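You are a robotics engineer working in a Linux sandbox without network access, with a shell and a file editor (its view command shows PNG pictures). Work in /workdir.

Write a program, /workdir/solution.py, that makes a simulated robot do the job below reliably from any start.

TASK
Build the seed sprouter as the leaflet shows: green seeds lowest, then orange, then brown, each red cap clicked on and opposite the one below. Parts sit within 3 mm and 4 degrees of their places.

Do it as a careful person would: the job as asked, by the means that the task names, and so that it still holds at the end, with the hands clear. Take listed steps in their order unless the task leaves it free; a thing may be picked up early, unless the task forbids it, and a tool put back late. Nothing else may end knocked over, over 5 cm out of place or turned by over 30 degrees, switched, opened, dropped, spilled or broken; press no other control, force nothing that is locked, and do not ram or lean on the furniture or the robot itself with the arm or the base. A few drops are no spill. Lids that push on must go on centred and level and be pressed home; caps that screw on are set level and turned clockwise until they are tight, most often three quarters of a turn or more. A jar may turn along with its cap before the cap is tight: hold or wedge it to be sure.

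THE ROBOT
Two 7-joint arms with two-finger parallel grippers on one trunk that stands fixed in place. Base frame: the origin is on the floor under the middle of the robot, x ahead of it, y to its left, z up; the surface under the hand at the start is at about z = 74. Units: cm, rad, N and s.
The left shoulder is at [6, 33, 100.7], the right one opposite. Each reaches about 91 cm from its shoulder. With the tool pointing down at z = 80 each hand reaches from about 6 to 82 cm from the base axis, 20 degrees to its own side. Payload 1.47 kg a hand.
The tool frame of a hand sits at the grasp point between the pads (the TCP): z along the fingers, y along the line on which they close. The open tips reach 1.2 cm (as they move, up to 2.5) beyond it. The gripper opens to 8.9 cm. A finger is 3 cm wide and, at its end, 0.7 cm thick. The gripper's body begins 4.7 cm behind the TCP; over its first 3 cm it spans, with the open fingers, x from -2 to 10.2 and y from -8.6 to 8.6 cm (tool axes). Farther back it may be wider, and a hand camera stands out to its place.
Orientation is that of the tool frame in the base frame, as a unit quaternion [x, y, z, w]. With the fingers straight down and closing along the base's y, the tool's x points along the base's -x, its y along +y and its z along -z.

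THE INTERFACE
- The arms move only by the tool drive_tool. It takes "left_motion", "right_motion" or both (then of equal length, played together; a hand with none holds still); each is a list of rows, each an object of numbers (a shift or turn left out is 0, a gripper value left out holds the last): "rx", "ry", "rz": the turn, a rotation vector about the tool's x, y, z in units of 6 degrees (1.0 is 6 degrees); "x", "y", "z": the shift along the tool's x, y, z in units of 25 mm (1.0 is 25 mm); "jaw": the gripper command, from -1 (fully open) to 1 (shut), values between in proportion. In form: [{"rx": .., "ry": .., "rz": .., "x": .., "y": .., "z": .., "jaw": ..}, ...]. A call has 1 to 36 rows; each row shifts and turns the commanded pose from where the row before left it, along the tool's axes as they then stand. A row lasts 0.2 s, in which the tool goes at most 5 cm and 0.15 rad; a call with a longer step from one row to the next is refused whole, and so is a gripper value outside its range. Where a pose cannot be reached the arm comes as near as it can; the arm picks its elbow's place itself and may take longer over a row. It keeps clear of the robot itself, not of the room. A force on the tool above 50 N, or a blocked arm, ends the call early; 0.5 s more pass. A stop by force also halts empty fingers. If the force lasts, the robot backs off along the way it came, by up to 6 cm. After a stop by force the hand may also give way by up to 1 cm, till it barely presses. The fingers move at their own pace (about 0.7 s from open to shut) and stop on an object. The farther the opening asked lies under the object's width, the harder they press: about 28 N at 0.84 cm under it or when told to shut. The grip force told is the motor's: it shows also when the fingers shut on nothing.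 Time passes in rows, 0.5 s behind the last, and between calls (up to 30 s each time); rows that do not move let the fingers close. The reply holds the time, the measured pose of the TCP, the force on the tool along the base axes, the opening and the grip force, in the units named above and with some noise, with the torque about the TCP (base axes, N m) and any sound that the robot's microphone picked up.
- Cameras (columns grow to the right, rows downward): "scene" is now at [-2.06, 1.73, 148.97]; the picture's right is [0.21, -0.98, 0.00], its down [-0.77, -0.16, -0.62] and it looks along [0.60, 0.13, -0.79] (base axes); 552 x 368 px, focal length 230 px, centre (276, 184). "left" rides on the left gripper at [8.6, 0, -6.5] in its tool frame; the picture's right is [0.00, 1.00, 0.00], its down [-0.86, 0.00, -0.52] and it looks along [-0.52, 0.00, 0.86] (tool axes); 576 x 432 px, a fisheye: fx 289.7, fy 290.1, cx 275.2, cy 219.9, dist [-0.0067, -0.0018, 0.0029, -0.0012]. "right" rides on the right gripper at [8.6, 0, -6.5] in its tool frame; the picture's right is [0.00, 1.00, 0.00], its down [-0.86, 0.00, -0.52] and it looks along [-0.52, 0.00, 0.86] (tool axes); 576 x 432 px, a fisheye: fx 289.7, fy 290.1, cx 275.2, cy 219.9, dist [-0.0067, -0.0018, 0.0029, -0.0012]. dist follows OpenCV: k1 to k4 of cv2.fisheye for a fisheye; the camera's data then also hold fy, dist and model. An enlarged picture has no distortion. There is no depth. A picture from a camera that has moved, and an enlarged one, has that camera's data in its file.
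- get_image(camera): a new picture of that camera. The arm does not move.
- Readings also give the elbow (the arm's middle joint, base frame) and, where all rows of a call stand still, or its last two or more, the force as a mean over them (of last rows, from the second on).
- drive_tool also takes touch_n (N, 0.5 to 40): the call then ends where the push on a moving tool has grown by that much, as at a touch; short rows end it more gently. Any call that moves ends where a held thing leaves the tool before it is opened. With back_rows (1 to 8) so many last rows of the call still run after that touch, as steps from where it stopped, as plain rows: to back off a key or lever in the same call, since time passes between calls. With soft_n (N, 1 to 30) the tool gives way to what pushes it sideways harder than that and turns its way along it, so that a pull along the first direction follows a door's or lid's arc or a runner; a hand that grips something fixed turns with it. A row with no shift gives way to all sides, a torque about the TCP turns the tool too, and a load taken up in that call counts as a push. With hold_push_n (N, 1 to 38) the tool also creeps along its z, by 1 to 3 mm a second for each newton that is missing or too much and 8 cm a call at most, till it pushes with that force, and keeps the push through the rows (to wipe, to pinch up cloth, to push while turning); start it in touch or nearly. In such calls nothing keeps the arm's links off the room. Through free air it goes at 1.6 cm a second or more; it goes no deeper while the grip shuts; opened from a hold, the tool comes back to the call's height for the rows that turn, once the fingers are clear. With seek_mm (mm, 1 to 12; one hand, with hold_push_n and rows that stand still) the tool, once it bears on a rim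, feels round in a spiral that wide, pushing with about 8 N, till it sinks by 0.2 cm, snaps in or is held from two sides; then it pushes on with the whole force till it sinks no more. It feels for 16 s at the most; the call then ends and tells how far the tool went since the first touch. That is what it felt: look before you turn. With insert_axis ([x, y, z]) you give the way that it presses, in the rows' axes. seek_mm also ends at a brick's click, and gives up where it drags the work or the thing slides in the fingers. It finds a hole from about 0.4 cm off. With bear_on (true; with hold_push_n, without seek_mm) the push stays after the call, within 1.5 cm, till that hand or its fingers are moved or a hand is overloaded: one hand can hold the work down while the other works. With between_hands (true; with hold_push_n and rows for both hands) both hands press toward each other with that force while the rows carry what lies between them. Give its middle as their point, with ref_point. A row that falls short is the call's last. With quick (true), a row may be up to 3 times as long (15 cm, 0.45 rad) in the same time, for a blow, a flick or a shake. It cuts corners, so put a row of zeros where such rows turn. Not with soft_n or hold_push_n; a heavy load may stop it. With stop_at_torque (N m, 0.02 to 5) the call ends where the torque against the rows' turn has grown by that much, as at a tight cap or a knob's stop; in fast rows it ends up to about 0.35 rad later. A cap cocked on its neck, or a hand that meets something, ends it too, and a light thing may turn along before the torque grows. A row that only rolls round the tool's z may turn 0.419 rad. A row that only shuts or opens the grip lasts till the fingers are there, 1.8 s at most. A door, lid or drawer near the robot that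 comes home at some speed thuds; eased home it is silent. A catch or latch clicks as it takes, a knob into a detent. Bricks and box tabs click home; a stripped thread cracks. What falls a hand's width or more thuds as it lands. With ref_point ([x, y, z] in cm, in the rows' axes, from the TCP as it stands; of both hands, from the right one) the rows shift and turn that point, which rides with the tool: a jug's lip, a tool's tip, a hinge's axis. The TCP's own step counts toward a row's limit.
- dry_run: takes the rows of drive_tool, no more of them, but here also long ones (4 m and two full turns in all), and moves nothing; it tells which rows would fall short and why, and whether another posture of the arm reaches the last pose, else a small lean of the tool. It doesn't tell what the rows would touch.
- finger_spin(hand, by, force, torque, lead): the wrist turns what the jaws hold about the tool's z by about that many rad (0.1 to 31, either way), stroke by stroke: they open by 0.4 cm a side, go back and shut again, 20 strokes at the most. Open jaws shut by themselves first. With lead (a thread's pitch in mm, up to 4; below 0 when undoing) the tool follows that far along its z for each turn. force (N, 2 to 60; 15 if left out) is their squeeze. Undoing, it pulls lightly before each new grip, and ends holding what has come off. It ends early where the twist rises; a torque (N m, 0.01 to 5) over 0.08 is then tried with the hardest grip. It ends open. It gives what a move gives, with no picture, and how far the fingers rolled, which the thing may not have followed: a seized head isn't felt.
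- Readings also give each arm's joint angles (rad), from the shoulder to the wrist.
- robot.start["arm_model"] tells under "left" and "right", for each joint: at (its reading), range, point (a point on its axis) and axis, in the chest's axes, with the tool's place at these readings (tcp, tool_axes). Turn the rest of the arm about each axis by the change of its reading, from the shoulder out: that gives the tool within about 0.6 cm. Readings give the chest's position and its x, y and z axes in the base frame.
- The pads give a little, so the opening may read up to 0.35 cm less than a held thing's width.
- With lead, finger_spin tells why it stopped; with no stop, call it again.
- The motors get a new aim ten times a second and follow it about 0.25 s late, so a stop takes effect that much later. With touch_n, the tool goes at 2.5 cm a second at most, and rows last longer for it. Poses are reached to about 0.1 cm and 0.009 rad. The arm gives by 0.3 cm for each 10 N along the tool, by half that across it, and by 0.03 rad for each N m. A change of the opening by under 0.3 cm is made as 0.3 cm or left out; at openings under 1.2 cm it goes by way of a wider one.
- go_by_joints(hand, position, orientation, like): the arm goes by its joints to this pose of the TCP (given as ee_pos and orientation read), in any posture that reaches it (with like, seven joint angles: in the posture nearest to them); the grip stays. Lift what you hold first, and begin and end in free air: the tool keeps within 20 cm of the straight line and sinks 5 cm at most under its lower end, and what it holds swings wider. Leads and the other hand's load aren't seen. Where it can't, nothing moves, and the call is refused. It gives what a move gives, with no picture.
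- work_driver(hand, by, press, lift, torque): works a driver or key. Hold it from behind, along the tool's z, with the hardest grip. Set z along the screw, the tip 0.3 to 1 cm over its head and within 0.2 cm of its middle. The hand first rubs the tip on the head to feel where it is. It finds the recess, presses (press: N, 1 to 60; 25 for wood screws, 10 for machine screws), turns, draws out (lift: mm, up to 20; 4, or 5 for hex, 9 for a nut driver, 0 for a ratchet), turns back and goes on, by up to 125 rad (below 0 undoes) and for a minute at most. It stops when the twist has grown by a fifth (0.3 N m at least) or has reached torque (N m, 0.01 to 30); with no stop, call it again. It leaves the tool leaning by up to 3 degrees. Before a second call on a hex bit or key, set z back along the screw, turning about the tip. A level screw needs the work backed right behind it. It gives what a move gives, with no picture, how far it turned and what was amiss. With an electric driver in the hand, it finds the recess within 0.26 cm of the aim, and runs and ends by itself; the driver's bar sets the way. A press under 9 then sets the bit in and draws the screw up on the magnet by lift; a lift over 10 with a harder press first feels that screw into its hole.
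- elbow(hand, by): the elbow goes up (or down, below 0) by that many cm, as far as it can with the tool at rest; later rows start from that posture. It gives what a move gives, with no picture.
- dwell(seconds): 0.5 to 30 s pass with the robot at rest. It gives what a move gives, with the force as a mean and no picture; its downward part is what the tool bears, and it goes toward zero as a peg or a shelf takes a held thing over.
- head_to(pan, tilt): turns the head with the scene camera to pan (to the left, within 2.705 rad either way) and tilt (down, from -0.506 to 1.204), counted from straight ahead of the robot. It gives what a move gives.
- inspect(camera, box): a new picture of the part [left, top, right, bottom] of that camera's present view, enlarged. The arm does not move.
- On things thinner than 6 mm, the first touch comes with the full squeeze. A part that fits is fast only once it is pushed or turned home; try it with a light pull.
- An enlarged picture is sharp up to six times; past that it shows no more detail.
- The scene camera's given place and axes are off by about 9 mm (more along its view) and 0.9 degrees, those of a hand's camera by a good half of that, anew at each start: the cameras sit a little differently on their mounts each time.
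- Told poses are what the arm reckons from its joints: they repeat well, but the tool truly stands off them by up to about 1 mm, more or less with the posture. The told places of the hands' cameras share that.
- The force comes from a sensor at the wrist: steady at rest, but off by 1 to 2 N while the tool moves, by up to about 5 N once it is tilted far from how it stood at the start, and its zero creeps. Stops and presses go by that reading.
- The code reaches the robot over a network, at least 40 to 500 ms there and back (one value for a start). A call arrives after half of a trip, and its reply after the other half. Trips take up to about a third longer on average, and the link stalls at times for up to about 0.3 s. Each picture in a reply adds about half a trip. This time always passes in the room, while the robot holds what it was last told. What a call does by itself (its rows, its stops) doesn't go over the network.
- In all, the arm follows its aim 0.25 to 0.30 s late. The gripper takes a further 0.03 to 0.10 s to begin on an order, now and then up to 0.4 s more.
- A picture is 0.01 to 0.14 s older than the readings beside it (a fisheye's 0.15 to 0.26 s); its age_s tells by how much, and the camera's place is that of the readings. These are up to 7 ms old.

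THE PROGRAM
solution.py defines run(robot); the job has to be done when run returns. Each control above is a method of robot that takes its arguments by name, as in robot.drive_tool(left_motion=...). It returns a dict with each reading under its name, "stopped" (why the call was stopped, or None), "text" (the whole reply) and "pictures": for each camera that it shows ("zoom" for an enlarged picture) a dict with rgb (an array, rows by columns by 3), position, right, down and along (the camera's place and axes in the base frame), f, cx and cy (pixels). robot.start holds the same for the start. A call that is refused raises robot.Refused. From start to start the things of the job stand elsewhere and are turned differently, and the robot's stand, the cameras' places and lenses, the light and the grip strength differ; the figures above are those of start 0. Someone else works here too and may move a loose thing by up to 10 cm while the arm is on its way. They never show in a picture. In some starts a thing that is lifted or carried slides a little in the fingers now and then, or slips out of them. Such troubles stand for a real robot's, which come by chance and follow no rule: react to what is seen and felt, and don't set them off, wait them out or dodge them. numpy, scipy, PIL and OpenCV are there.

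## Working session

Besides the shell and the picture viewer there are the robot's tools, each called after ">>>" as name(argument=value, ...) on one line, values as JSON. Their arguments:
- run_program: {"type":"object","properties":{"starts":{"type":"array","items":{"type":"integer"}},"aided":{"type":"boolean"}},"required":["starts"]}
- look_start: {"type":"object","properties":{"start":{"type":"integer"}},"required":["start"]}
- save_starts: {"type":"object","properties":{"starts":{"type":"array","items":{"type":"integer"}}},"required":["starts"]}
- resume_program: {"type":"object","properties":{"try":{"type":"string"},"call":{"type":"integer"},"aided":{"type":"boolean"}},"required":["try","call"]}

Start 0 reads:
time: 0.0
left_ee_pos: [40.52, 22.4, 104.04]
left_orientation: [0.0, 1.0, 0.0, 0.001]
left_wrist_force: [0.0, 0.0, 0.0]
left_moment: [0.0, 0.0, 0.0]
left_opening: 8.88
left_grip_force: 0.0
left_joint angles: [0.648, -0.421, -0.288, 2.222, -0.12, 1.326, -2.73]
left_elbow: [0.99, 38.59, 129.51]
right_ee_pos: [43.87, -14.75, 102.78]
right_orientation: [-0.001, 1.0, 0.0, 0.0]
right_wrist_force: [0.0, 0.0, 0.0]
right_moment: [0.0, 0.0, 0.0]
right_opening: 8.88
right_grip_force: 0.0
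right_joint angles: [1.454, -0.33, -0.881, 2.068, -0.262, 1.297, -2.47]
right_elbow: [9.3, -39.7, 129.49]
chest position: [-0.02, -0.0, 100.71]
chest axes: [[1.0, 0.0004, 0.0], [-0.0004, 1.0, 0.0], [0.0, 0.0, 1.0]]
head pan, tilt: [0.211, 0.904]
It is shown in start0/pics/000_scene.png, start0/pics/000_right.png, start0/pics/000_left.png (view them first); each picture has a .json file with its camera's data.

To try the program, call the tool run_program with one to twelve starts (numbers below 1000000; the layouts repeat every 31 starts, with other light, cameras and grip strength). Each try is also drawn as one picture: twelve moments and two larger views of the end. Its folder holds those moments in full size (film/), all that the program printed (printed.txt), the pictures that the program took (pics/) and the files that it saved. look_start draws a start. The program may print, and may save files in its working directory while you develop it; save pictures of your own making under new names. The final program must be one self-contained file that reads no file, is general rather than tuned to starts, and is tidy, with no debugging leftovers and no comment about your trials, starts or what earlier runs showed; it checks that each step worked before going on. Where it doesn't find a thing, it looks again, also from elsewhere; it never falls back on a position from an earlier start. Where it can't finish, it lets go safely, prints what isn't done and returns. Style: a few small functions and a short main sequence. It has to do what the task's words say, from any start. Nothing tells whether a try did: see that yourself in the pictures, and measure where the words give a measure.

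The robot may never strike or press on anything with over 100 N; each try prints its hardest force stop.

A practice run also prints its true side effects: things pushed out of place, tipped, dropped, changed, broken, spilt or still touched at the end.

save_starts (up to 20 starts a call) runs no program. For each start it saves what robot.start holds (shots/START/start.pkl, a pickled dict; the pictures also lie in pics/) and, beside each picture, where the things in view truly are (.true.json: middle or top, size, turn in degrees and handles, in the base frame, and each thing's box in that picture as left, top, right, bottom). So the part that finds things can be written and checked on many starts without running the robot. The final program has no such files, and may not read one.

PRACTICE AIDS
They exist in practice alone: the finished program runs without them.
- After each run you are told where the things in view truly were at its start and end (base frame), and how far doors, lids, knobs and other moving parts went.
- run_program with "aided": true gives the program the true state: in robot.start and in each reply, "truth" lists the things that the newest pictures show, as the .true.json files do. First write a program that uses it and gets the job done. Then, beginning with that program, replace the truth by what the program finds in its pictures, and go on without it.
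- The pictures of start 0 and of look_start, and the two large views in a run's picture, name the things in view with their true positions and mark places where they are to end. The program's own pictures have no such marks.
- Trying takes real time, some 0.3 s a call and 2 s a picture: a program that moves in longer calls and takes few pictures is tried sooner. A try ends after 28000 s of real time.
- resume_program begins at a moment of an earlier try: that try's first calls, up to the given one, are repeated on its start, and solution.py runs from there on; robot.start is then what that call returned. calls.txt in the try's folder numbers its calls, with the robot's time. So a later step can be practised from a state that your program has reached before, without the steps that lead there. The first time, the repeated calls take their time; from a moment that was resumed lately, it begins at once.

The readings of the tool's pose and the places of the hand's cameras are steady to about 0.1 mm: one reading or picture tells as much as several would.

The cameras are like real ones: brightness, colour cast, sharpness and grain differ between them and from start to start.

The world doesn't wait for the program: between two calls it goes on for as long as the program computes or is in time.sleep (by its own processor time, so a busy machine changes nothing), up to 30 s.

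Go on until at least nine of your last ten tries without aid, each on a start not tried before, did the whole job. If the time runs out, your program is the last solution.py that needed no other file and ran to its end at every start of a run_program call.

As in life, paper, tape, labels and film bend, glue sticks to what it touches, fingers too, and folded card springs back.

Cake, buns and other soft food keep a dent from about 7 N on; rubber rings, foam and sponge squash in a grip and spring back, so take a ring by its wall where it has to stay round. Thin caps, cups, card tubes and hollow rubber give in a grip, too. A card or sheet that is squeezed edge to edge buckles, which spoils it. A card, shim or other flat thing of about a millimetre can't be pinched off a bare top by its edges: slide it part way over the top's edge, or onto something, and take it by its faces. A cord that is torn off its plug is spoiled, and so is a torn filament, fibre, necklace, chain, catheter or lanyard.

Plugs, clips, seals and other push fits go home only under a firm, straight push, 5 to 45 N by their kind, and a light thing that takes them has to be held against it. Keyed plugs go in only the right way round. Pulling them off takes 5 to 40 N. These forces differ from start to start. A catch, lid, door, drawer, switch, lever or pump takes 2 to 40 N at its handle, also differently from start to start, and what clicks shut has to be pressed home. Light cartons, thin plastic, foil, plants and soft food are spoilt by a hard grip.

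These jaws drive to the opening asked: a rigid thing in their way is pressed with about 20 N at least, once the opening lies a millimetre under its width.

```bash
cd /workdir; ls -laR . | head -50; cat start0/pics/*.json; nproc; free -g; python3 -c "import cv2, scipy, numpy; print(cv2.__version__, scipy.__version__, numpy.__version__)"; python3 --version; pip list 2>/dev/null
```

```text
.:
total 16
drwxr-xr-x  4 agent agent 4096 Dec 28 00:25 .
drwxr-xr-x 22 root  root  4096 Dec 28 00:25 ..
drwxr-xr-x  2 agent agent 4096 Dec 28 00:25 pics
drwxr-xr-x  3 agent agent 4096 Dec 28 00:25 start0

./pics:
total 8
drwxr-xr-x 2 agent agent 4096 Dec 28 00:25 .
drwxr-xr-x 4 agent agent 4096 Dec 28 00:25 ..

./start0:
total 12
drwxr-xr-x 3 agent agent 4096 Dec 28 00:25 .
drwxr-xr-x 4 agent agent 4096 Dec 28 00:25 ..
drwxr-xr-x 2 agent agent 4096 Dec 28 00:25 pics

./start0/pics:
total 960
drwxr-xr-x 2 agent agent   4096 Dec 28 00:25 .
drwxr-xr-x 3 agent agent   4096 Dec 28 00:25 ..
-rw-r--r-- 1 agent agent    272 Jan  1  1970 000_left.json
-rw-r--r-- 1 agent agent 331797 Jan  1  1970 000_left.png
-rw-r--r-- 1 agent agent    271 Jan  1  1970 000_right.json
-rw-r--r-- 1 agent agent 305119 Jan  1  1970 000_right.png
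-rw-r--r-- 1 agent agent    194 Jan  1  1970 000_scene.json
-rw-r--r-- 1 agent agent 315432 Jan  1  1970 000_scene.png
{"position": [31.83, 22.47, 110.44], "right": [-0.0007, 1.0, 0.0013], "down": [0.8552, -0.0001, 0.5182], "along": [0.5182, 0.0014, -0.8552], "f": 289.7, "cx": 275.2, "cy": 219.9, "fy": 290.1, "dist": [-0.0067, -0.0018, 0.0029, -0.0012], "model": "fisheye", "age_s": 0.212}{"position": [35.41, -14.65, 109.18], "right": [-0.0016, 1.0, 0.0006], "down": [0.8558, 0.001, 0.5172], "along": [0.5172, 0.0013, -0.8558], "f": 289.7, "cx": 275.2, "cy": 219.9, "fy": 290.1, "dist": [-0.0067, -0.0018, 0.0029, -0.0012], "model": "fisheye", "age_s": 0.184}{"position": [-2.06, 1.73, 148.97], "right": [0.2092, -0.9779, 0.0], "down": [-0.7683, -0.1644, -0.6186], "along": [0.6049, 0.1294, -0.7857], "f": 230.0, "cx": 276.0, "cy": 184.0, "age_s": 0.02}2
               total        used        free      shared  buff/cache   available
Mem:               3           0           3           0           0           3
Swap:              0           0           0
4.12.0 1.16.1 2.3.5
Python 3.13.15
```

View /workdir/start0/pics/000_scene.png

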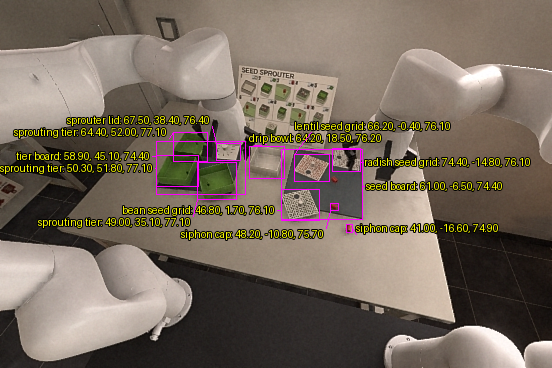

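View /workdir/start0/pics/000_right.png

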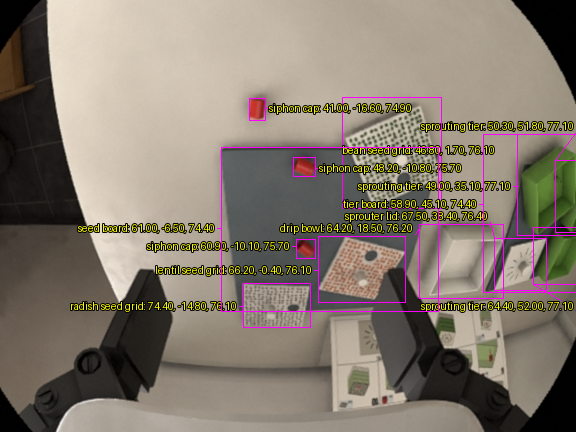

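View /workdir/start0/pics/000_left.png

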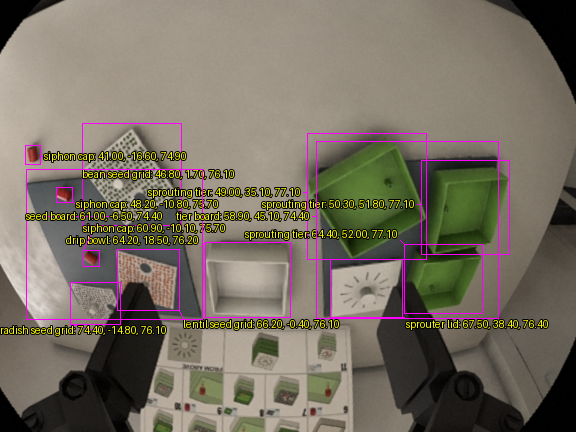

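>>> save_starts(starts=[0,1,2,3,4,5,6,7,8,9,10,11,12,13,14,15])

```text
shots/0: start.pkl, pics/000_scene.true.json, pics/000_right.true.json, pics/000_left.true.json
shots/1: start.pkl, pics/000_scene.true.json, pics/000_right.true.json, pics/000_left.true.json
shots/2: start.pkl, pics/000_scene.true.json, pics/000_right.true.json, pics/000_left.true.json
shots/3: start.pkl, pics/000_scene.true.json, pics/000_right.true.json, pics/000_left.true.json
shots/4: start.pkl, pics/000_scene.true.json, pics/000_right.true.json, pics/000_left.true.json
shots/5: start.pkl, pics/000_scene.true.json, pics/000_right.true.json, pics/000_left.true.json
shots/6: start.pkl, pics/000_scene.true.json, pics/000_right.true.json, pics/000_left.true.json
shots/7: start.pkl, pics/000_scene.true.json, pics/000_right.true.json, pics/000_left.true.json
shots/8: start.pkl, pics/000_scene.true.json, pics/000_right.true.json, pics/000_left.true.json
shots/9: start.pkl, pics/000_scene.true.json, pics/000_right.true.json, pics/000_left.true.json
shots/10: start.pkl, pics/000_scene.true.json, pics/000_right.true.json, pics/000_left.true.json
shots/11: start.pkl, pics/000_scene.true.json, pics/000_right.true.json, pics/000_left.true.json
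shots/12: start.pkl, pics/000_scene.true.json, pics/000_right.true.json, pics/000_left.true.json
shots/13: start.pkl, pics/000_scene.true.json, pics/000_right.true.json, pics/000_left.true.json
shots/14: start.pkl, pics/000_scene.true.json, pics/000_right.true.json, pics/000_left.true.json
shots/15: start.pkl, pics/000_scene.true.json, pics/000_right.true.json, pics/000_left.true.json
```

```bash
cd /workdir; cat > solution.py <<'EOF'
import numpy as np, pickle
def run(robot):
    print(robot.start.keys())
    print(robot.start['text'])
    for t in robot.start.get('truth', []): print(t)
    print(robot.start['arm_model'])
    r = robot.inspect(camera='scene', box=[230,55,350,135])
    print(r['text'])
    r = robot.inspect(camera='scene', box=[235,60,295,100])
    r = robot.inspect(camera='scene', box=[285,65,345,105])
    r = robot.inspect(camera='scene', box=[235,95,295,135])
    r = robot.inspect(camera='scene', box=[280,100,340,140])
    r = robot.inspect(camera='left', box=[130,310,370,432])
    r = robot.inspect(camera='left', box=[300,130,520,320])
    r = robot.inspect(camera='right', box=[220,80,450,330])
    print(r['text'])
    print({k:v for k,v in r['pictures']['zoom'].items() if k!='rgb'})
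EOF
```

```text
(no output)
```

>>> run_program(starts=[0], aided=true)

```text
start 0: the program ran to its end; ended at 2 s after 8 calls; force stops 0; side effects: none; picture: runs/002_start0/film.png
truly, at the start (base frame, cm): drip bowl middle [64.2, 18.5, 76.2], turned -92.0 degrees; sprouting tier middle [50.3, 51.8, 77.1], turned -83.0 degrees; bean seed grid middle [46.8, 1.7, 76.1], turned 28.0 degrees; sprouting tier middle [49.0, 35.1, 77.1], turned 124.0 degrees; lentil seed grid middle [66.2, -0.4, 76.1], turned 163.0 degrees; sprouting tier middle [64.4, 52.0, 77.1], turned 3.0 degrees; radish seed grid middle [74.4, -14.8, 76.1], turned 87.0 degrees; sprouter lid middle [67.5, 38.4, 76.4], turned -83.0 degrees; siphon cap middle [48.2, -10.8, 75.7], turned 66.0 degrees; siphon cap middle [41.0, -16.6, 74.9], turned -98.0 degrees; siphon cap middle [60.9, -10.1, 75.7], turned 48.0 degrees; seed board middle [61.0, -6.5, 74.4], turned -90.0 degrees; tier board middle [58.9, 45.1, 74.4], turned -83.0 degrees
truly, at the end (base frame, cm): drip bowl middle [64.2, 18.5, 76.2], turned -92.0 degrees; sprouting tier middle [50.3, 51.8, 77.1], turned -83.0 degrees; bean seed grid middle [46.8, 1.7, 76.1], turned 28.0 degrees; sprouting tier middle [49.0, 35.1, 77.1], turned 124.0 degrees; lentil seed grid middle [66.2, -0.4, 76.1], turned 163.0 degrees; sprouting tier middle [64.4, 52.0, 77.1], turned 3.0 degrees; radish seed grid middle [74.4, -14.8, 76.1], turned 87.0 degrees; sprouter lid middle [67.5, 38.4, 76.4], turned -83.0 degrees; siphon cap middle [48.2, -10.8, 75.7], turned 66.0 degrees; siphon cap middle [41.0, -16.6, 74.9], turned -98.0 degrees; siphon cap middle [60.9, -10.1, 75.7], turned 48.0 degrees; seed board middle [61.0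, -6.5, 74.4], turned -90.0 degrees; tier board middle [58.9, 45.1, 74.4], turned -83.0 degrees
 'centre': [48.2, -10.8, 75.7], 'size': [1.8, 1.8, 2.4], 'yaw': 66.0, 'tilt': 90, 'foot_top_z': [74.8, 76.6]}
{'name': 'siphon cap', 'centre': [41.0, -16.6, 74.9], 'size': [1.8, 1.8, 2.4], 'yaw': -98.0, 'tilt': 89, 'foot_top_z': [73.6, 76.1]}
{'name': 'siphon cap', 'centre': [60.9, -10.1, 75.7], 'size': [1.8, 1.8, 2.4], 'yaw': 48.0, 'tilt': 90, 'foot_top_z': [74.8, 76.6]}
{'name': 'seed board', 'centre': [61.0, -6.5, 74.4], 'size': [30.0, 30.0, 0.8], 'yaw': -90.0, 'tilt': 0, 'foot_top_z': [74.0, 74.8]}
{'name': 'tier board', 'centre': [58.9, 45.1, 74.4], 'size': [30.0, 30.0, 0.8], 'yaw': -83.0, 'tilt': 0, 'foot_top_z': [74.0, 74.8]}
{'left': {'at': [0.64734, -0.42115, -0.2878, 2.22198, -0.12113, 1.32575, -2.72935], 'range': [[-3.05433, 3.05433], [-2.02458, 2.05949], [-3.05433, 3.05433], [-0.05236, 3.15905], [-3.05433, 3.05433], [-1.65806, 3.10669], [-3.05433, 3.05433]], 'point': [[6.0, 33.0, 0.0], [6.0, 33.0, 0.0], [-3.56, 40.22, 26.74], [1.01, 38.64, 28.8], [33.53, 25.42, 28.0], [33.53, 25.42, 28.0], [40.51, 22.38, 18.31]], 'axis': [[0.0, 0.0, -1.0], [0.603, 0.7977, 0.0], [0.3261, -0.2465, -0.9126], [0.3716, 0.9211, -0.116], [-0.8891, 0.389, 0.2413], [0.4012, 0.916, 0.0012], [-0.0017, -0.0006, 1.0]], 'slides': [False, False, False, False, False, False, False], 'tcp': [40.53, 22.39, 3.33], 'tool_axes': [[-1.0, 0.0005, -0.0017], [0.0005, 1.0, 0.0006], [0.0017, 0.0006, -1.0]]}, 'right': {'at': [1.45421, -0.32917, -0.88122, 2.06752, -0.26197, 1.29678, -2.46947], 'range': [[-3.05433, 3.05433], [-2.02458, 2.05949], [-3.05433, 3.05433], [-0.05236, 3.15905], [-3.05433, 3.05433], [-1.65806, 3.10669], [-3.05433, 3.05433]], 'point': [[6.0, -33.0, 0.0], [6.0, -33.0, 0.0], [4.9, -42.41, 27.73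], [9.29, -39.74, 28.81], [37.92, -19.5, 26.76], [37.92, -19.5, 26.76], [43.86, -14.77, 17.07]], 'axis': [[0.0, 0.0, 1.0], [-0.9932, 0.1163, 0.0], [-0.0376, -0.321, 0.9463], [-0.547, 0.7991, 0.2494], [0.7532, 0.5999, -0.2701], [-0.623, 0.7822, 0.0], [0.0003, 0.0003, -1.0]], 'slides': [False, False, False, False, False, False, False], 'tcp': [43.87, -14.76, 2.09], 'tool_axes': [[-1.0, -0.0005, -0.0003], [-0.0005, 1.0, 0.0003], [0.0003, 0.0003, -1.0]]}}
4.60 times; it has an f, cx and cy of its own
1.85 times; it has an f, cx and cy of its own
{'position': array([ 35.41, -14.67, 109.18]), 'right': array([-1.2e-03,  1.0e+00,  6.0e-04]), 'down': array([8.559e-01, 7.000e-04, 5.172e-01]), 'along': array([ 0.5172,  0.0011, -0.8559]), 'f': 535.8, 'cx': 138.8, 'cy': 327.9, 'age_s': 0.177}
```

```bash
cd /workdir; ls -R runs | head -50; cat runs/002_start0/printed.txt | cut -c1-400 | head -60; cat runs/002_start0/calls.txt; ls shots/0/pics; cat shots/0/pics/000_left.true.json
```

```text
runs:
002_start0

runs/002_start0:
calls.txt
film
film.png
pics
printed.txt
solution.py

runs/002_start0/film:
00_0s.png
01_0s.png
02_0s.png
03_0s.png
04_0s.png
05_0s.png
06_2s.png
07_2s.png
08_2s.png
09_2s.png
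10_2s.png
11_2s.png

runs/002_start0/pics:
000_left.json
000_left.png
000_right.json
000_right.png
000_scene.json
000_scene.png
001_zoom.json
001_zoom.png
002_zoom.json
002_zoom.png
003_zoom.json
003_zoom.png
004_zoom.json
004_zoom.png
005_zoom.json
005_zoom.png
006_zoom.json
006_zoom.png
007_zoom.json
007_zoom.png
008_zoom.json
008_zoom.png
dict_keys(['stopped', 'text', 'time', 'left_ee_pos', 'left_orientation', 'left_wrist_force', 'left_moment', 'left_opening', 'left_grip_force', 'left_joint angles', 'left_elbow', 'right_ee_pos', 'right_orientation', 'right_wrist_force', 'right_moment', 'right_opening', 'right_grip_force', 'right_joint angles', 'right_elbow', 'chest position', 'chest axes', 'head pan, tilt', 'truth', 'pictures', 'ar
time: 0.0
left_ee_pos: [40.52, 22.4, 104.04]
left_orientation: [0.0, 1.0, 0.0, 0.001]
left_wrist_force: [0.0, 0.0, 0.0]
left_moment: [0.0, 0.0, 0.0]
left_opening: 8.88
left_grip_force: 0.0
left_joint angles: [0.648, -0.421, -0.288, 2.222, -0.12, 1.326, -2.73]
left_elbow: [0.99, 38.59, 129.51]
right_ee_pos: [43.87, -14.75, 102.78]
right_orientation: [-0.001, 1.0, 0.0, 0.0]
right_wrist_force: [0.0, 0.0, 0.0]
right_moment: [0.0, 0.0, 0.0]
right_opening: 8.88
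right_grip_force: 0.0
right_joint angles: [1.454, -0.33, -0.881, 2.068, -0.262, 1.297, -2.47]
right_elbow: [9.3, -39.7, 129.49]
chest position: [-0.02, -0.0, 100.71]
chest axes: [[1.0, 0.0004, 0.0], [-0.0004, 1.0, 0.0], [0.0, 0.0, 1.0]]
head pan, tilt: [0.211, 0.904]
{'name': 'drip bowl', 'centre': [64.2, 18.5, 76.2], 'size': [12.0, 12.0, 4.5], 'yaw': -92.0, 'tilt': 0, 'foot_top_z': [74.0, 78.5]}
{'name': 'sprouting tier', 'centre': [50.3, 51.8, 77.1], 'size': [12.0, 12.0, 4.6], 'yaw': -83.0, 'tilt': 0, 'foot_top_z': [74.8, 79.4]}
{'name': 'bean seed grid', 'centre': [46.8, 1.7, 76.1], 'size': [11.1, 11.1, 2.6], 'yaw': 28.0, 'tilt': 0, 'foot_top_z': [74.8, 77.4]}
{'name': 'sprouting tier', 'centre': [49.0, 35.1, 77.1], 'size': [12.0, 12.0, 4.6], 'yaw': 124.0, 'tilt': 0, 'foot_top_z': [74.8, 79.4]}
{'name': 'lentil seed grid', 'centre': [66.2, -0.4, 76.1], 'size': [11.1, 11.1, 2.6], 'yaw': 163.0, 'tilt': 0, 'foot_top_z': [74.8, 77.4]}
{'name': 'sprouting tier', 'centre': [64.4, 52.0, 77.1], 'size': [12.0, 12.0, 4.6], 'yaw': 3.0, 'tilt': 0, 'foot_top_z': [74.8, 79.4]}
{'name': 'radish seed grid', 'centre': [74.4, -14.8, 76.1], 'size': [11.1, 11.1, 2.6], 'yaw': 87.0, 'tilt': 0, 'foot_top_z': [74.8, 77.4]}
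{'name': 'sprouter lid', 'centre': [67.5, 38.4, 76.4], 'size': [12.0, 12.0, 3.2], 'yaw': -83.0, 'tilt': 0, 'foot_top_z': [74.8, 78.0]}
{'name': 'siphon cap', 'centre': [48.2, -10.8, 75.7], 'size': [1.8, 1.8, 2.4], 'yaw': 66.0, 'tilt': 90, 'foot_top_z': [74.8, 76.6]}
{'name': 'siphon cap', 'centre': [41.0, -16.6, 74.9], 'size': [1.8, 1.8, 2.4], 'yaw': -98.0, 'tilt': 89, 'foot_top_z': [73.6, 76.1]}
{'name': 'siphon cap', 'centre': [60.9, -10.1, 75.7], 'size': [1.8, 1.8, 2.4], 'yaw': 48.0, 'tilt': 90, 'foot_top_z': [74.8, 76.6]}
{'name': 'seed board', 'centre': [61.0, -6.5, 74.4], 'size': [30.0, 30.0, 0.8], 'yaw': -90.0, 'tilt': 0, 'foot_top_z': [74.0, 74.8]}
{'name': 'tier board', 'centre': [58.9, 45.1, 74.4], 'size': [30.0, 30.0, 0.8], 'yaw': -83.0, 'tilt': 0, 'foot_top_z': [74.0, 74.8]}
{'left': {'at': [0.64734, -0.42115, -0.2878, 2.22198, -0.12113, 1.32575, -2.72935], 'range': [[-3.05433, 3.05433], [-2.02458, 2.05949], [-3.05433, 3.05433], [-0.05236, 3.15905], [-3.05433, 3.05433], [-1.65806, 3.10669], [-3.05433, 3.05433]], 'point': [[6.0, 33.0, 0.0], [6.0, 33.0, 0.0], [-3.56, 40.22, 26.74], [1.01, 38.64, 28.8], [33.53, 25.42, 28.0], [33.53, 25.42, 28.0], [40.51, 22.38, 18.31]], 
4.60 times; it has an f, cx and cy of its own
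1.85 times; it has an f, cx and cy of its own
{'position': array([ 35.41, -14.67, 109.18]), 'right': array([-1.2e-03,  1.0e+00,  6.0e-04]), 'down': array([8.559e-01, 7.000e-04, 5.172e-01]), 'along': array([ 0.5172,  0.0011, -0.8559]), 'f': 535.8, 'cx': 138.8, 'cy': 327.9, 'age_s': 0.177}
1 0.1 s inspect
2 0.4 s inspect
3 0.8 s inspect
4 1.1 s inspect
5 1.4 s inspect
6 1.6 s inspect
7 1.9 s inspect
8 2.2 s inspect
000_left.json
000_left.png
000_left.true.json
000_right.json
000_right.png
000_right.true.json
000_scene.json
000_scene.png
000_scene.true.json
{"time_s": 0.0, "things": [{"name": "drip bowl", "centre": [64.2, 18.5, 76.2], "size": [12.0, 12.0, 4.5], "yaw": -92.0, "tilt": 0, "foot_top_z": [74.0, 78.5], "box": [205, 242, 290, 317]}, {"name": "sprouting tier", "centre": [50.3, 51.8, 77.1], "size": [12.0, 12.0, 4.6], "yaw": -83.0, "tilt": 0, "foot_top_z": [74.8, 79.4], "box": [421, 160, 509, 254]}, {"name": "bean seed grid", "centre": [46.8, 1.7, 76.1], "size": [11.1, 11.1, 2.6], "yaw": 28.0, "tilt": 0, "foot_top_z": [74.8, 77.4], "box": [82, 123, 181, 225]}, {"name": "sprouting tier", "centre": [49.0, 35.1, 77.1], "size": [12.0, 12.0, 4.6], "yaw": 124.0, "tilt": 0, "foot_top_z": [74.8, 79.4], "box": [307, 133, 426, 259]}, {"name": "lentil seed grid", "centre": [66.2, -0.4, 76.1], "size": [11.1, 11.1, 2.6], "yaw": 163.0, "tilt": 0, "foot_top_z": [74.8, 77.4], "box": [117, 249, 179, 310]}, {"name": "sprouting tier", "centre": [64.4, 52.0, 77.1], "size": [12.0, 12.0, 4.6], "yaw": 3.0, "tilt": 0, "foot_top_z": [74.8, 79.4], "box": [404, 244, 482, 313]}, {"name": "radish seed grid", "centre": [74.4, -14.8, 76.1], "size": [11.1, 11.1, 2.6], "yaw": 87.0, "tilt": 0, "foot_top_z": [74.8, 77.4], "box": [70, 282, 120, 324]}, {"name": "sprouter lid", "centre": [67.5, 38.4, 76.4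], "size": [12.0, 12.0, 3.2], "yaw": -83.0, "tilt": 0, "foot_top_z": [74.8, 78.0], "box": [330, 259, 402, 317]}, {"name": "siphon cap", "centre": [48.2, -10.8, 75.7], "size": [1.8, 1.8, 2.4], "yaw": 66.0, "tilt": 90, "foot_top_z": [74.8, 76.6], "box": [56, 187, 72, 202]}, {"name": "siphon cap", "centre": [41.0, -16.6, 74.9], "size": [1.8, 1.8, 2.4], "yaw": -98.0, "tilt": 89, "foot_top_z": [73.6, 76.1], "box": [25, 145, 40, 164]}, {"name": "siphon cap", "centre": [60.9, -10.1, 75.7], "size": [1.8, 1.8, 2.4], "yaw": 48.0, "tilt": 90, "foot_top_z": [74.8, 76.6], "box": [83, 250, 99, 266]}, {"name": "seed board", "centre": [61.0, -6.5, 74.4], "size": [30.0, 30.0, 0.8], "yaw": -90.0, "tilt": 0, "foot_top_z": [74.0, 74.8], "box": [26, 169, 202, 319]}, {"name": "tier board", "centre": [58.9, 45.1, 74.4], "size": [30.0, 30.0, 0.8], "yaw": -83.0, "tilt": 0, "foot_top_z": [74.0, 74.8], "box": [316, 141, 498, 318]}]}
```

View /workdir/runs/002_start0/pics/001_zoom.png

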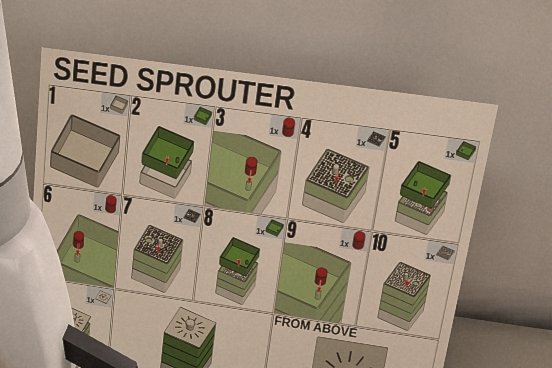

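View /workdir/runs/002_start0/pics/006_zoom.png

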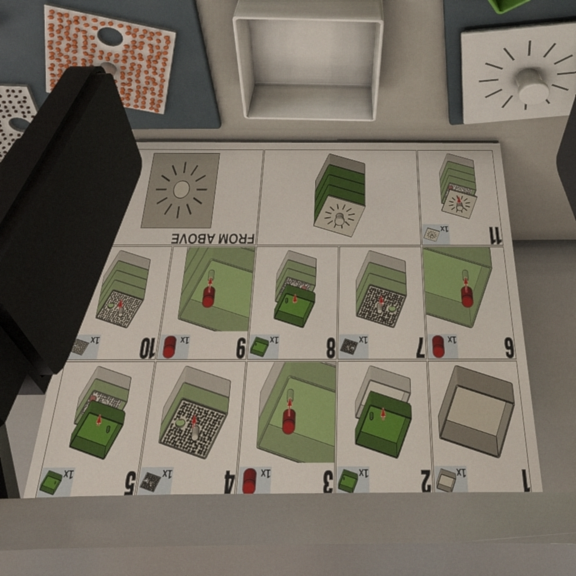

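View /workdir/runs/002_start0/pics/007_zoom.png

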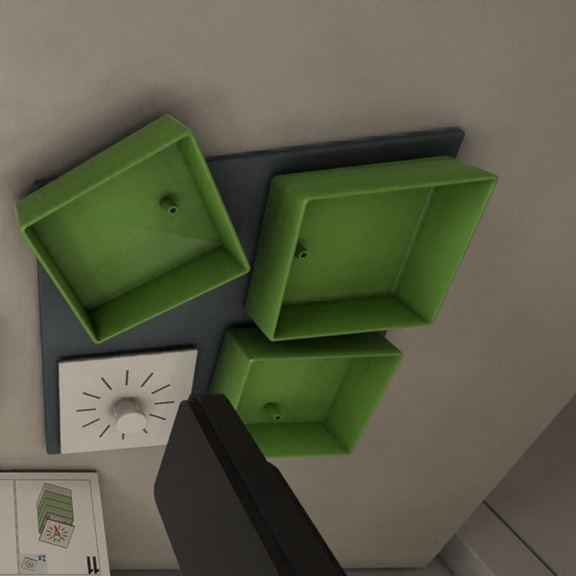

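View /workdir/runs/002_start0/pics/008_zoom.png

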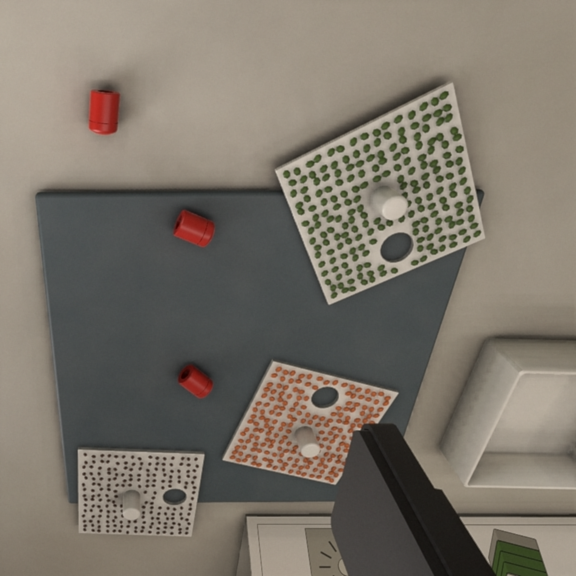

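View /workdir/runs/002_start0/film.png

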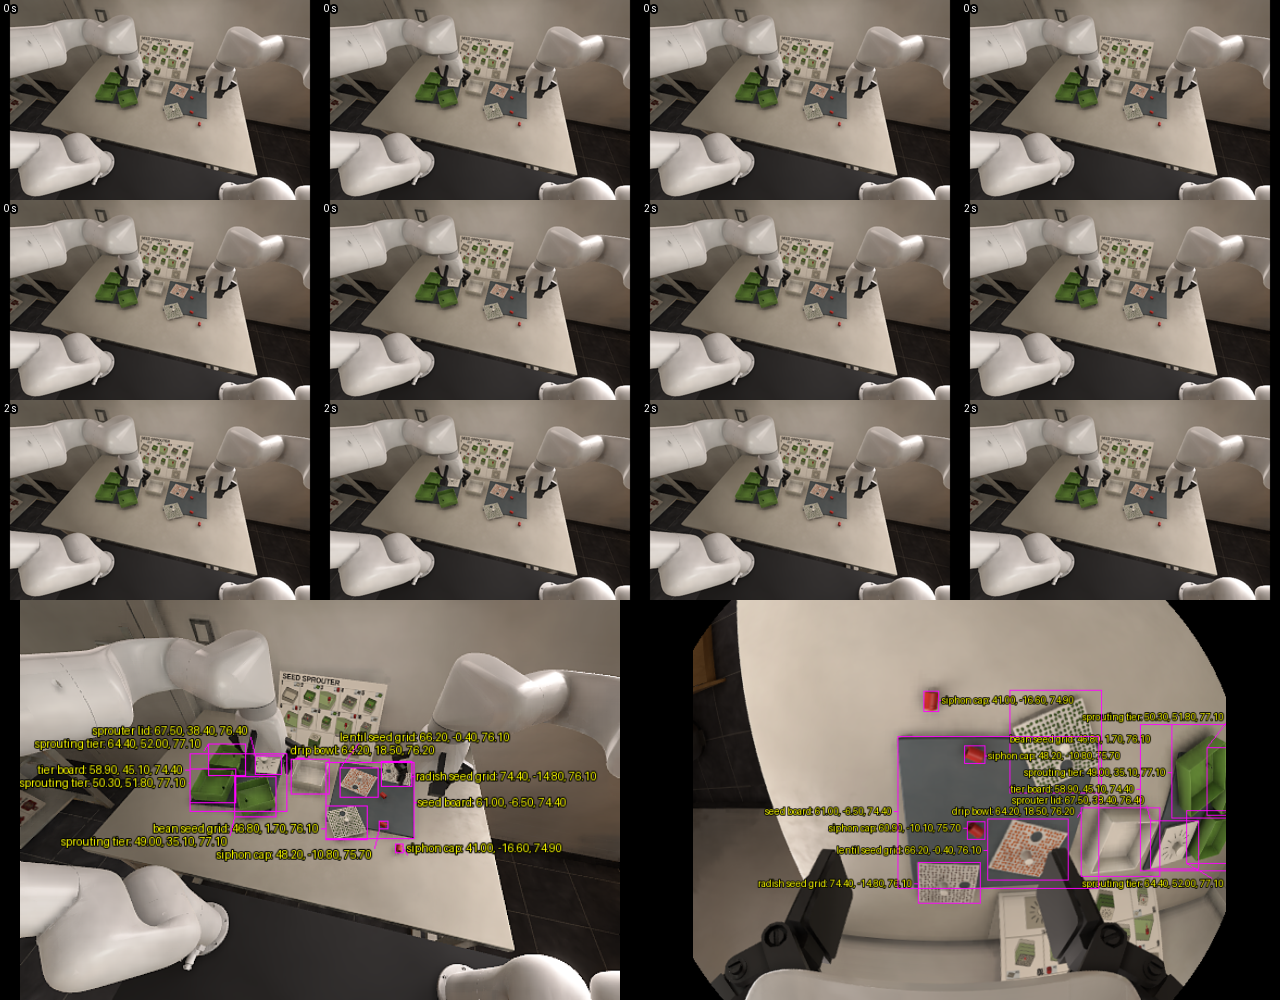

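```bash
cd /workdir; cat > lay.py <<'EOF'
import pickle, json, numpy as np, cv2, glob
ims=[]
for s in range(16):
    st=pickle.load(open(f'shots/{s}/start.pkl','rb'))
    T={}
    for c in ['scene','left','right']:
        for t in json.load(open(f'shots/{s}/pics/000_{c}.true.json'))['things']:
            T[(t['name'],tuple(t['centre']))]=t
    print('start',s, st['left_ee_pos'], st['right_ee_pos'], st['chest position'], st['head pan, tilt'], st['left_orientation'], st['right_orientation'])
    for k,t in sorted(T.items()):
        print('   ',t['name'],t['centre'],t['size'],t['yaw'],t['tilt'],t['foot_top_z'])
    ims.append(st['pictures']['scene']['rgb'])
for k in range(2):
    rows=[np.hstack(ims[k*8+i*2:k*8+i*2+2]) for i in range(4)]
    cv2.imwrite(f'm{k}.png',np.vstack(rows)[...,::-1])
EOF
python3 lay.py | head -120
```

```text
start 0 [40.52, 22.4, 104.04] [43.87, -14.75, 102.78] [-0.02, -0.0, 100.71] [0.211, 0.904] [0.0, 1.0, 0.0, 0.001] [-0.001, 1.0, 0.0, 0.0]
    bean seed grid [46.8, 1.7, 76.1] [11.1, 11.1, 2.6] 28.0 0 [74.8, 77.4]
    drip bowl [64.2, 18.5, 76.2] [12.0, 12.0, 4.5] -92.0 0 [74.0, 78.5]
    lentil seed grid [66.2, -0.4, 76.1] [11.1, 11.1, 2.6] 163.0 0 [74.8, 77.4]
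    radish seed grid [74.4, -14.8, 76.1] [11.1, 11.1, 2.6] 87.0 0 [74.8, 77.4]
    seed board [61.0, -6.5, 74.4] [30.0, 30.0, 0.8] -90.0 0 [74.0, 74.8]
    siphon cap [41.0, -16.6, 74.9] [1.8, 1.8, 2.4] -98.0 89 [73.6, 76.1]
    siphon cap [48.2, -10.8, 75.7] [1.8, 1.8, 2.4] 66.0 90 [74.8, 76.6]
    siphon cap [60.9, -10.1, 75.7] [1.8, 1.8, 2.4] 48.0 90 [74.8, 76.6]
    sprouter lid [67.5, 38.4, 76.4] [12.0, 12.0, 3.2] -83.0 0 [74.8, 78.0]
    sprouting tier [49.0, 35.1, 77.1] [12.0, 12.0, 4.6] 124.0 0 [74.8, 79.4]
    sprouting tier [50.3, 51.8, 77.1] [12.0, 12.0, 4.6] -83.0 0 [74.8, 79.4]
    sprouting tier [64.4, 52.0, 77.1] [12.0, 12.0, 4.6] 3.0 0 [74.8, 79.4]
    tier board [58.9, 45.1, 74.4] [30.0, 30.0, 0.8] -83.0 0 [74.0, 74.8]
start 1 [39.68, 23.84, 108.62] [45.32, -9.27, 101.93] [-0.02, 0.01, 100.72] [0.361, 0.946] [-0.001, 1.0, 0.0, 0.001] [-0.001, 1.0, 0.0, -0.001]
    bean seed grid [47.5, 13.1, 76.1] [11.1, 11.1, 2.6] -12.0 0 [74.8, 77.4]
    drip bowl [57.7, 27.7, 76.2] [12.0, 12.0, 4.5] -89.0 0 [74.0, 78.5]
    lentil seed grid [64.3, 13.0, 76.1] [11.1, 11.1, 2.6] 71.0 0 [74.8, 77.4]
    radish seed grid [73.0, -6.3, 76.1] [11.1, 11.1, 2.6] -170.0 0 [74.8, 77.4]
    seed board [61.0, 3.5, 74.4] [30.0, 30.0, 0.8] -90.0 0 [74.0, 74.8]
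    siphon cap [40.4, -7.2, 74.9] [1.8, 1.8, 2.4] 173.0 89 [73.6, 76.1]
    siphon cap [46.7, 0.0, 75.7] [1.8, 1.8, 2.4] -18.0 90 [74.8, 76.6]
    siphon cap [59.3, -7.7, 75.7] [1.8, 1.8, 2.4] 62.0 90 [74.8, 76.6]
    sprouter lid [68.1, 43.3, 76.4] [12.0, 12.0, 3.2] -92.0 0 [74.8, 78.0]
    sprouting tier [48.3, 43.8, 77.1] [12.0, 12.0, 4.6] -1.0 0 [74.8, 79.4]
    sprouting tier [53.2, 59.2, 77.1] [12.0, 12.0, 4.6] -92.0 0 [74.8, 79.4]
    sprouting tier [68.5, 58.7, 77.1] [12.0, 12.0, 4.6] -92.0 0 [74.8, 79.4]
start 2 [42.12, 19.15, 106.09] [47.16, -26.2, 98.8] [-0.0, -0.01, 100.71] [0.225, 0.876] [-0.001, 1.0, 0.0, 0.0] [0.0, 1.0, 0.001, -0.001]
    bean seed grid [53.3, 1.2, 76.1] [11.1, 11.1, 2.6] -90.0 0 [74.8, 77.4]
    drip bowl [63.9, 17.9, 76.2] [12.0, 12.0, 4.5] 89.0 0 [74.0, 78.5]
    lentil seed grid [67.3, -0.7, 76.1] [11.1, 11.1, 2.6] -4.0 0 [74.8, 77.4]
    radish seed grid [68.3, -17.4, 76.1] [11.1, 11.1, 2.6] 75.0 0 [74.8, 77.4]
    seed board [61.0, -6.5, 74.4] [30.0, 30.0, 0.8] -90.0 0 [74.0, 74.8]
    siphon cap [54.1, -24.8, 74.9] [1.8, 1.8, 2.4] -76.0 89 [73.6, 76.1]
    siphon cap [56.5, -17.7, 75.7] [1.8, 1.8, 2.4] -40.0 90 [74.8, 76.6]
    siphon cap [56.9, -13.5, 75.7] [1.8, 1.8, 2.4] -163.0 90 [74.8, 76.6]
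    sprouter lid [64.8, 36.7, 76.4] [12.0, 12.0, 3.2] -84.0 0 [74.8, 78.0]
    sprouting tier [47.9, 50.4, 77.1] [12.0, 12.0, 4.6] -84.0 0 [74.8, 79.4]
    sprouting tier [49.5, 35.1, 77.1] [12.0, 12.0, 4.6] -84.0 0 [74.8, 79.4]
    sprouting tier [63.2, 52.1, 77.1] [12.0, 12.0, 4.6] -84.0 0 [74.8, 79.4]
    tier board [56.4, 43.6, 74.4] [30.0, 30.0, 0.8] -84.0 0 [74.0, 74.8]
start 3 [39.0, 24.89, 104.64] [38.2, -8.35, 108.67] [-0.0, -0.02, 100.69] [0.162, 0.684] [-0.001, 1.0, 0.0, 0.001] [-0.001, 1.0, 0.0, 0.0]
    bean seed grid [58.3, 11.2, 76.1] [11.1, 11.1, 2.6] -90.0 0 [74.8, 77.4]
    drip bowl [57.5, 27.2, 76.2] [12.0, 12.0, 4.5] 75.0 0 [74.0, 78.5]
    lentil seed grid [73.7, 11.2, 76.1] [11.1, 11.1, 2.6] -90.0 0 [74.8, 77.4]
    radish seed grid [77.7, -8.4, 76.1] [11.1, 11.1, 2.6] -77.0 0 [74.8, 77.4]
    siphon cap [55.3, -9.6, 75.7] [1.8, 1.8, 2.4] 68.0 90 [74.8, 76.6]
    siphon cap [55.3, -3.4, 75.7] [1.8, 1.8, 2.4] 41.0 90 [74.8, 76.6]
    siphon cap [61.3, -4.2, 76.0] [1.8, 1.8, 2.4] -90.0 0 [74.8, 77.2]
    sprouter lid [71.9, 44.7, 76.4] [12.0, 12.0, 3.2] -87.0 0 [74.8, 78.0]
    sprouting tier [51.7, 45.3, 77.1] [12.0, 12.0, 4.6] 178.0 0 [74.8, 79.4]
    sprouting tier [55.7, 59.2, 77.1] [12.0, 12.0, 4.6] -87.0 0 [74.8, 79.4]
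    sprouting tier [74.5, 61.9, 77.1] [12.0, 12.0, 4.6] 157.0 0 [74.8, 79.4]
start 4 [36.83, 13.28, 107.96] [53.37, -28.82, 98.95] [-0.01, 0.01, 100.69] [0.284, 0.956] [0.0, 1.0, 0.0, 0.0] [-0.001, 1.0, -0.001, 0.0]
    bean seed grid [49.1, -3.8, 76.1] [11.1, 11.1, 2.6] 135.0 0 [74.8, 77.4]
    drip bowl [64.3, 12.4, 76.2] [12.0, 12.0, 4.5] 174.0 0 [74.0, 78.5]
    lentil seed grid [68.7, -3.8, 76.1] [11.1, 11.1, 2.6] -90.0 0 [74.8, 77.4]
    radish seed grid [68.1, -16.8, 76.1] [11.1, 11.1, 2.6] -173.0 0 [74.8, 77.4]
    seed board [61.0, -11.5, 74.4] [30.0, 30.0, 0.8] -90.0 0 [74.0, 74.8]
    siphon cap [44.2, -23.9, 74.9] [1.8, 1.8, 2.4] -93.0 89 [73.6, 76.1]
    siphon cap [47.6, -14.9, 75.7] [1.8, 1.8, 2.4] 169.0 90 [74.8, 76.6]
    siphon cap [56.3, -19.2, 76.0] [1.8, 1.8, 2.4] -90.0 0 [74.8, 77.2]
    sprouter lid [67.7, 29.8, 76.4] [12.0, 12.0, 3.2] -89.0 0 [74.8, 78.0]
    sprouting tier [51.9, 44.8, 77.1] [12.0, 12.0, 4.6] -89.0 0 [74.8, 79.4]
    sprouting tier [52.3, 29.4, 77.1] [12.0, 12.0, 4.6] -89.0 0 [74.8, 79.4]
    sprouting tier [68.7, 47.2, 77.1] [12.0, 12.0, 4.6] -21.0 0 [74.8, 79.4]
start 5 [47.04, 25.37, 101.67] [44.87, -11.46, 101.86] [0.01, -0.0, 100.7] [0.211, 0.871] [-0.001, 1.0, 0.0, 0.001] [0.001, 1.0, 0.001, 0.0]
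    bean seed grid [58.5, 12.8, 76.1] [11.1, 11.1, 2.6] -90.0 0 [74.8, 77.4]
    drip bowl [62.5, 28.0, 76.2] [12.0, 12.0, 4.5] -90.0 0 [74.0, 78.5]
    lentil seed grid [73.9, 12.8, 76.1] [11.1, 11.1, 2.6] -90.0 0 [74.8, 77.4]
    radish seed grid [78.8, -7.4, 76.1] [11.1, 11.1, 2.6] -23.0 0 [74.8, 77.4]
    seed board [66.2, 5.1, 74.4] [30.0, 30.0, 0.8] -90.0 0 [74.0, 74.8]
    siphon cap [49.2, -5.6, 74.9] [1.8, 1.8, 2.4] -166.0 88 [73.7, 76.1]
    siphon cap [56.5, 4.2, 75.7] [1.8, 1.8, 2.4] -158.0 90 [74.8, 76.6]
    siphon cap [67.3, -0.4, 75.7] [1.8, 1.8, 2.4] -4.0 90 [74.8, 76.6]
    sprouter lid [70.9, 46.5, 76.4] [12.0, 12.0, 3.2] -85.0 0 [74.8, 78.0]
    sprouting tier [52.8, 44.0, 77.1] [12.0, 12.0, 4.6] 129.0 0 [74.8, 79.4]
    sprouting tier [54.1, 60.3, 77.1] [12.0, 12.0, 4.6] -85.0 0 [74.8, 79.4]
    sprouting tier [71.4, 64.4, 77.1] [12.0, 12.0, 4.6] 39.0 0 [74.8, 79.4]
    tier board [62.5, 53.4, 74.4] [30.0, 30.0, 0.8] -85.0 0 [74.0, 74.8]
start 6 [41.64, 20.25, 107.72] [45.28, -9.64, 102.01] [-0.0, 0.0, 100.71] [0.393, 0.934] [-0.001, 1.0, 0.0, 0.0] [0.0, 1.0, 0.0, 0.0]
    bean seed grid [52.7, 9.4, 76.1] [11.1, 11.1, 2.6] 84.0 0 [74.8, 77.4]
    drip bowl [57.4, 23.7, 76.2] [12.0, 12.0, 4.5] -178.0 0 [74.0, 78.5]
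    lentil seed grid [68.7, 6.2, 76.1] [11.1, 11.1, 2.6] -90.0 0 [74.8, 77.4]
    radish seed grid [65.7, -8.7, 76.1] [11.1, 11.1, 2.6] 171.0 0 [74.8, 77.4]
    seed board [61.0, -1.5, 74.4] [30.0, 30.0, 0.8] -90.0 0 [74.0, 74.8]
    siphon cap [43.3, -3.3, 74.9] [1.8, 1.8, 2.4] 151.0 89 [73.6, 76.1]
    siphon cap [49.3, -9.3, 75.7] [1.8, 1.8, 2.4] -175.0 90 [74.8, 76.6]
    siphon cap [56.3, -9.2, 76.0] [1.8, 1.8, 2.4] -90.0 0 [74.8, 77.2]
    sprouter lid [68.7, 39.8, 76.4] [12.0, 12.0, 3.2] -90.0 0 [74.8, 78.0]
    sprouting tier [53.3, 39.8, 77.1] [12.0, 12.0, 4.6] -90.0 0 [74.8, 79.4]
    sprouting tier [53.3, 55.2, 77.1] [12.0, 12.0, 4.6] -90.0 0 [74.8, 79.4]
    sprouting tier [71.2, 56.9, 77.1] [12.0, 12.0, 4.6] -55.0 0 [74.8, 79.4]
start 7 [44.53, 21.7, 106.49] [37.07, -12.46, 109.38] [-0.0, -0.02, 100.7] [0.276, 0.929] [-0.001, 1.0, 0.0, 0.0] [-0.001, 1.0, 0.0, 0.0]
    bean seed grid [51.1, 2.0, 76.1] [11.1, 11.1, 2.6] -145.0 0 [74.8, 77.4]
    drip bowl [63.8, 18.5, 76.2] [12.0, 12.0, 4.5] -7.0 0 [74.0, 78.5]
    lentil seed grid [68.7, 1.2, 76.1] [11.1, 11.1, 2.6] -90.0 0 [74.8, 77.4]
    radish seed grid [68.7, -14.2, 76.1] [11.1, 11.1, 2.6] -90.0 0 [74.8, 77.4]
    seed board [61.0, -6.5, 74.4] [30.0, 30.0, 0.8] -90.0 0 [74.0, 74.8]
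    siphon cap [43.2, -23.9, 74.9] [1.8, 1.8, 2.4] -152.0 88 [73.7, 76.1]
    siphon cap [56.3, -14.2, 76.0] [1.8, 1.8, 2.4] -90.0 0 [74.8, 77.2]
    siphon cap [57.5, -9.9, 75.7] [1.8, 1.8, 2.4] 74.0 90 [74.8, 76.6]
    sprouter lid [65.2, 35.9, 76.4] [12.0, 12.0, 3.2] 82.0 0 [74.8, 78.0]
    sprouting tier [46.6, 34.2, 77.1] [12.0, 12.0, 4.6] 53.0 0 [74.8, 79.4]
    sprouting tier [53.3, 50.2, 77.1] [12.0, 12.0, 4.6] -90.0 0 [74.8, 79.4]
    sprouting tier [68.7, 50.2, 77.1] [12.0, 12.0, 4.6] -90.0 0 [74.8, 79.4]
    tier board [61.0, 42.5, 74.4] [30.0, 30.0, 0.8] -90.0 0 [74.0, 74.8]
start 8 [43.9, 14.65, 106.44] [56.38, -27.07, 98.49] [0.0, -0.01, 100.68] [0.267, 0.913] [0.0, 1.0, 0.0, 0.0] [-0.001, 1.0, -0.001, 0.0]
    bean seed grid [47.6, 2.9, 76.1] [11.1, 11.1, 2.6] 128.0 0 [74.8, 77.4]
    drip bowl [57.5, 18.0, 76.2] [12.0, 12.0, 4.5] -90.0 0 [74.0, 78.5]
    lentil seed grid [69.9, -1.5, 76.1] [11.1, 11.1, 2.6] -91.0 0 [74.8, 77.4]
    radish seed grid [72.7, -18.3, 76.1] [11.1, 11.1, 2.6] 127.0 0 [74.8, 77.4]
    seed board [61.0, -6.5, 74.4] [30.0, 30.0, 0.8] -90.0 0 [74.0, 74.8]
    siphon cap [46.6, -20.7, 75.7] [1.8, 1.8, 2.4] -161.0 90 [74.8, 76.6]
    siphon cap [52.5, -12.3, 75.7] [1.8, 1.8, 2.4] 171.0 90 [74.8, 76.6]
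    siphon cap [60.3, -12.6, 75.7] [1.8, 1.8, 2.4] 113.0 90 [74.8, 76.6]
    sprouter lid [68.7, 34.8, 76.4] [12.0, 12.0, 3.2] -90.0 0 [74.8, 78.0]
    sprouting tier [53.1, 32.0, 77.1] [12.0, 12.0, 4.6] 94.0 0 [74.8, 79.4]
    sprouting tier [53.3, 50.2, 77.1] [12.0, 12.0, 4.6] -90.0 0 [74.8, 79.4]
    sprouting tier [69.3, 53.6, 77.1] [12.0, 12.0, 4.6] 106.0 0 [74.8, 79.4]Exception ignored on flushing sys.stdout:
BrokenPipeError: [Errno 32] Broken pipe
```

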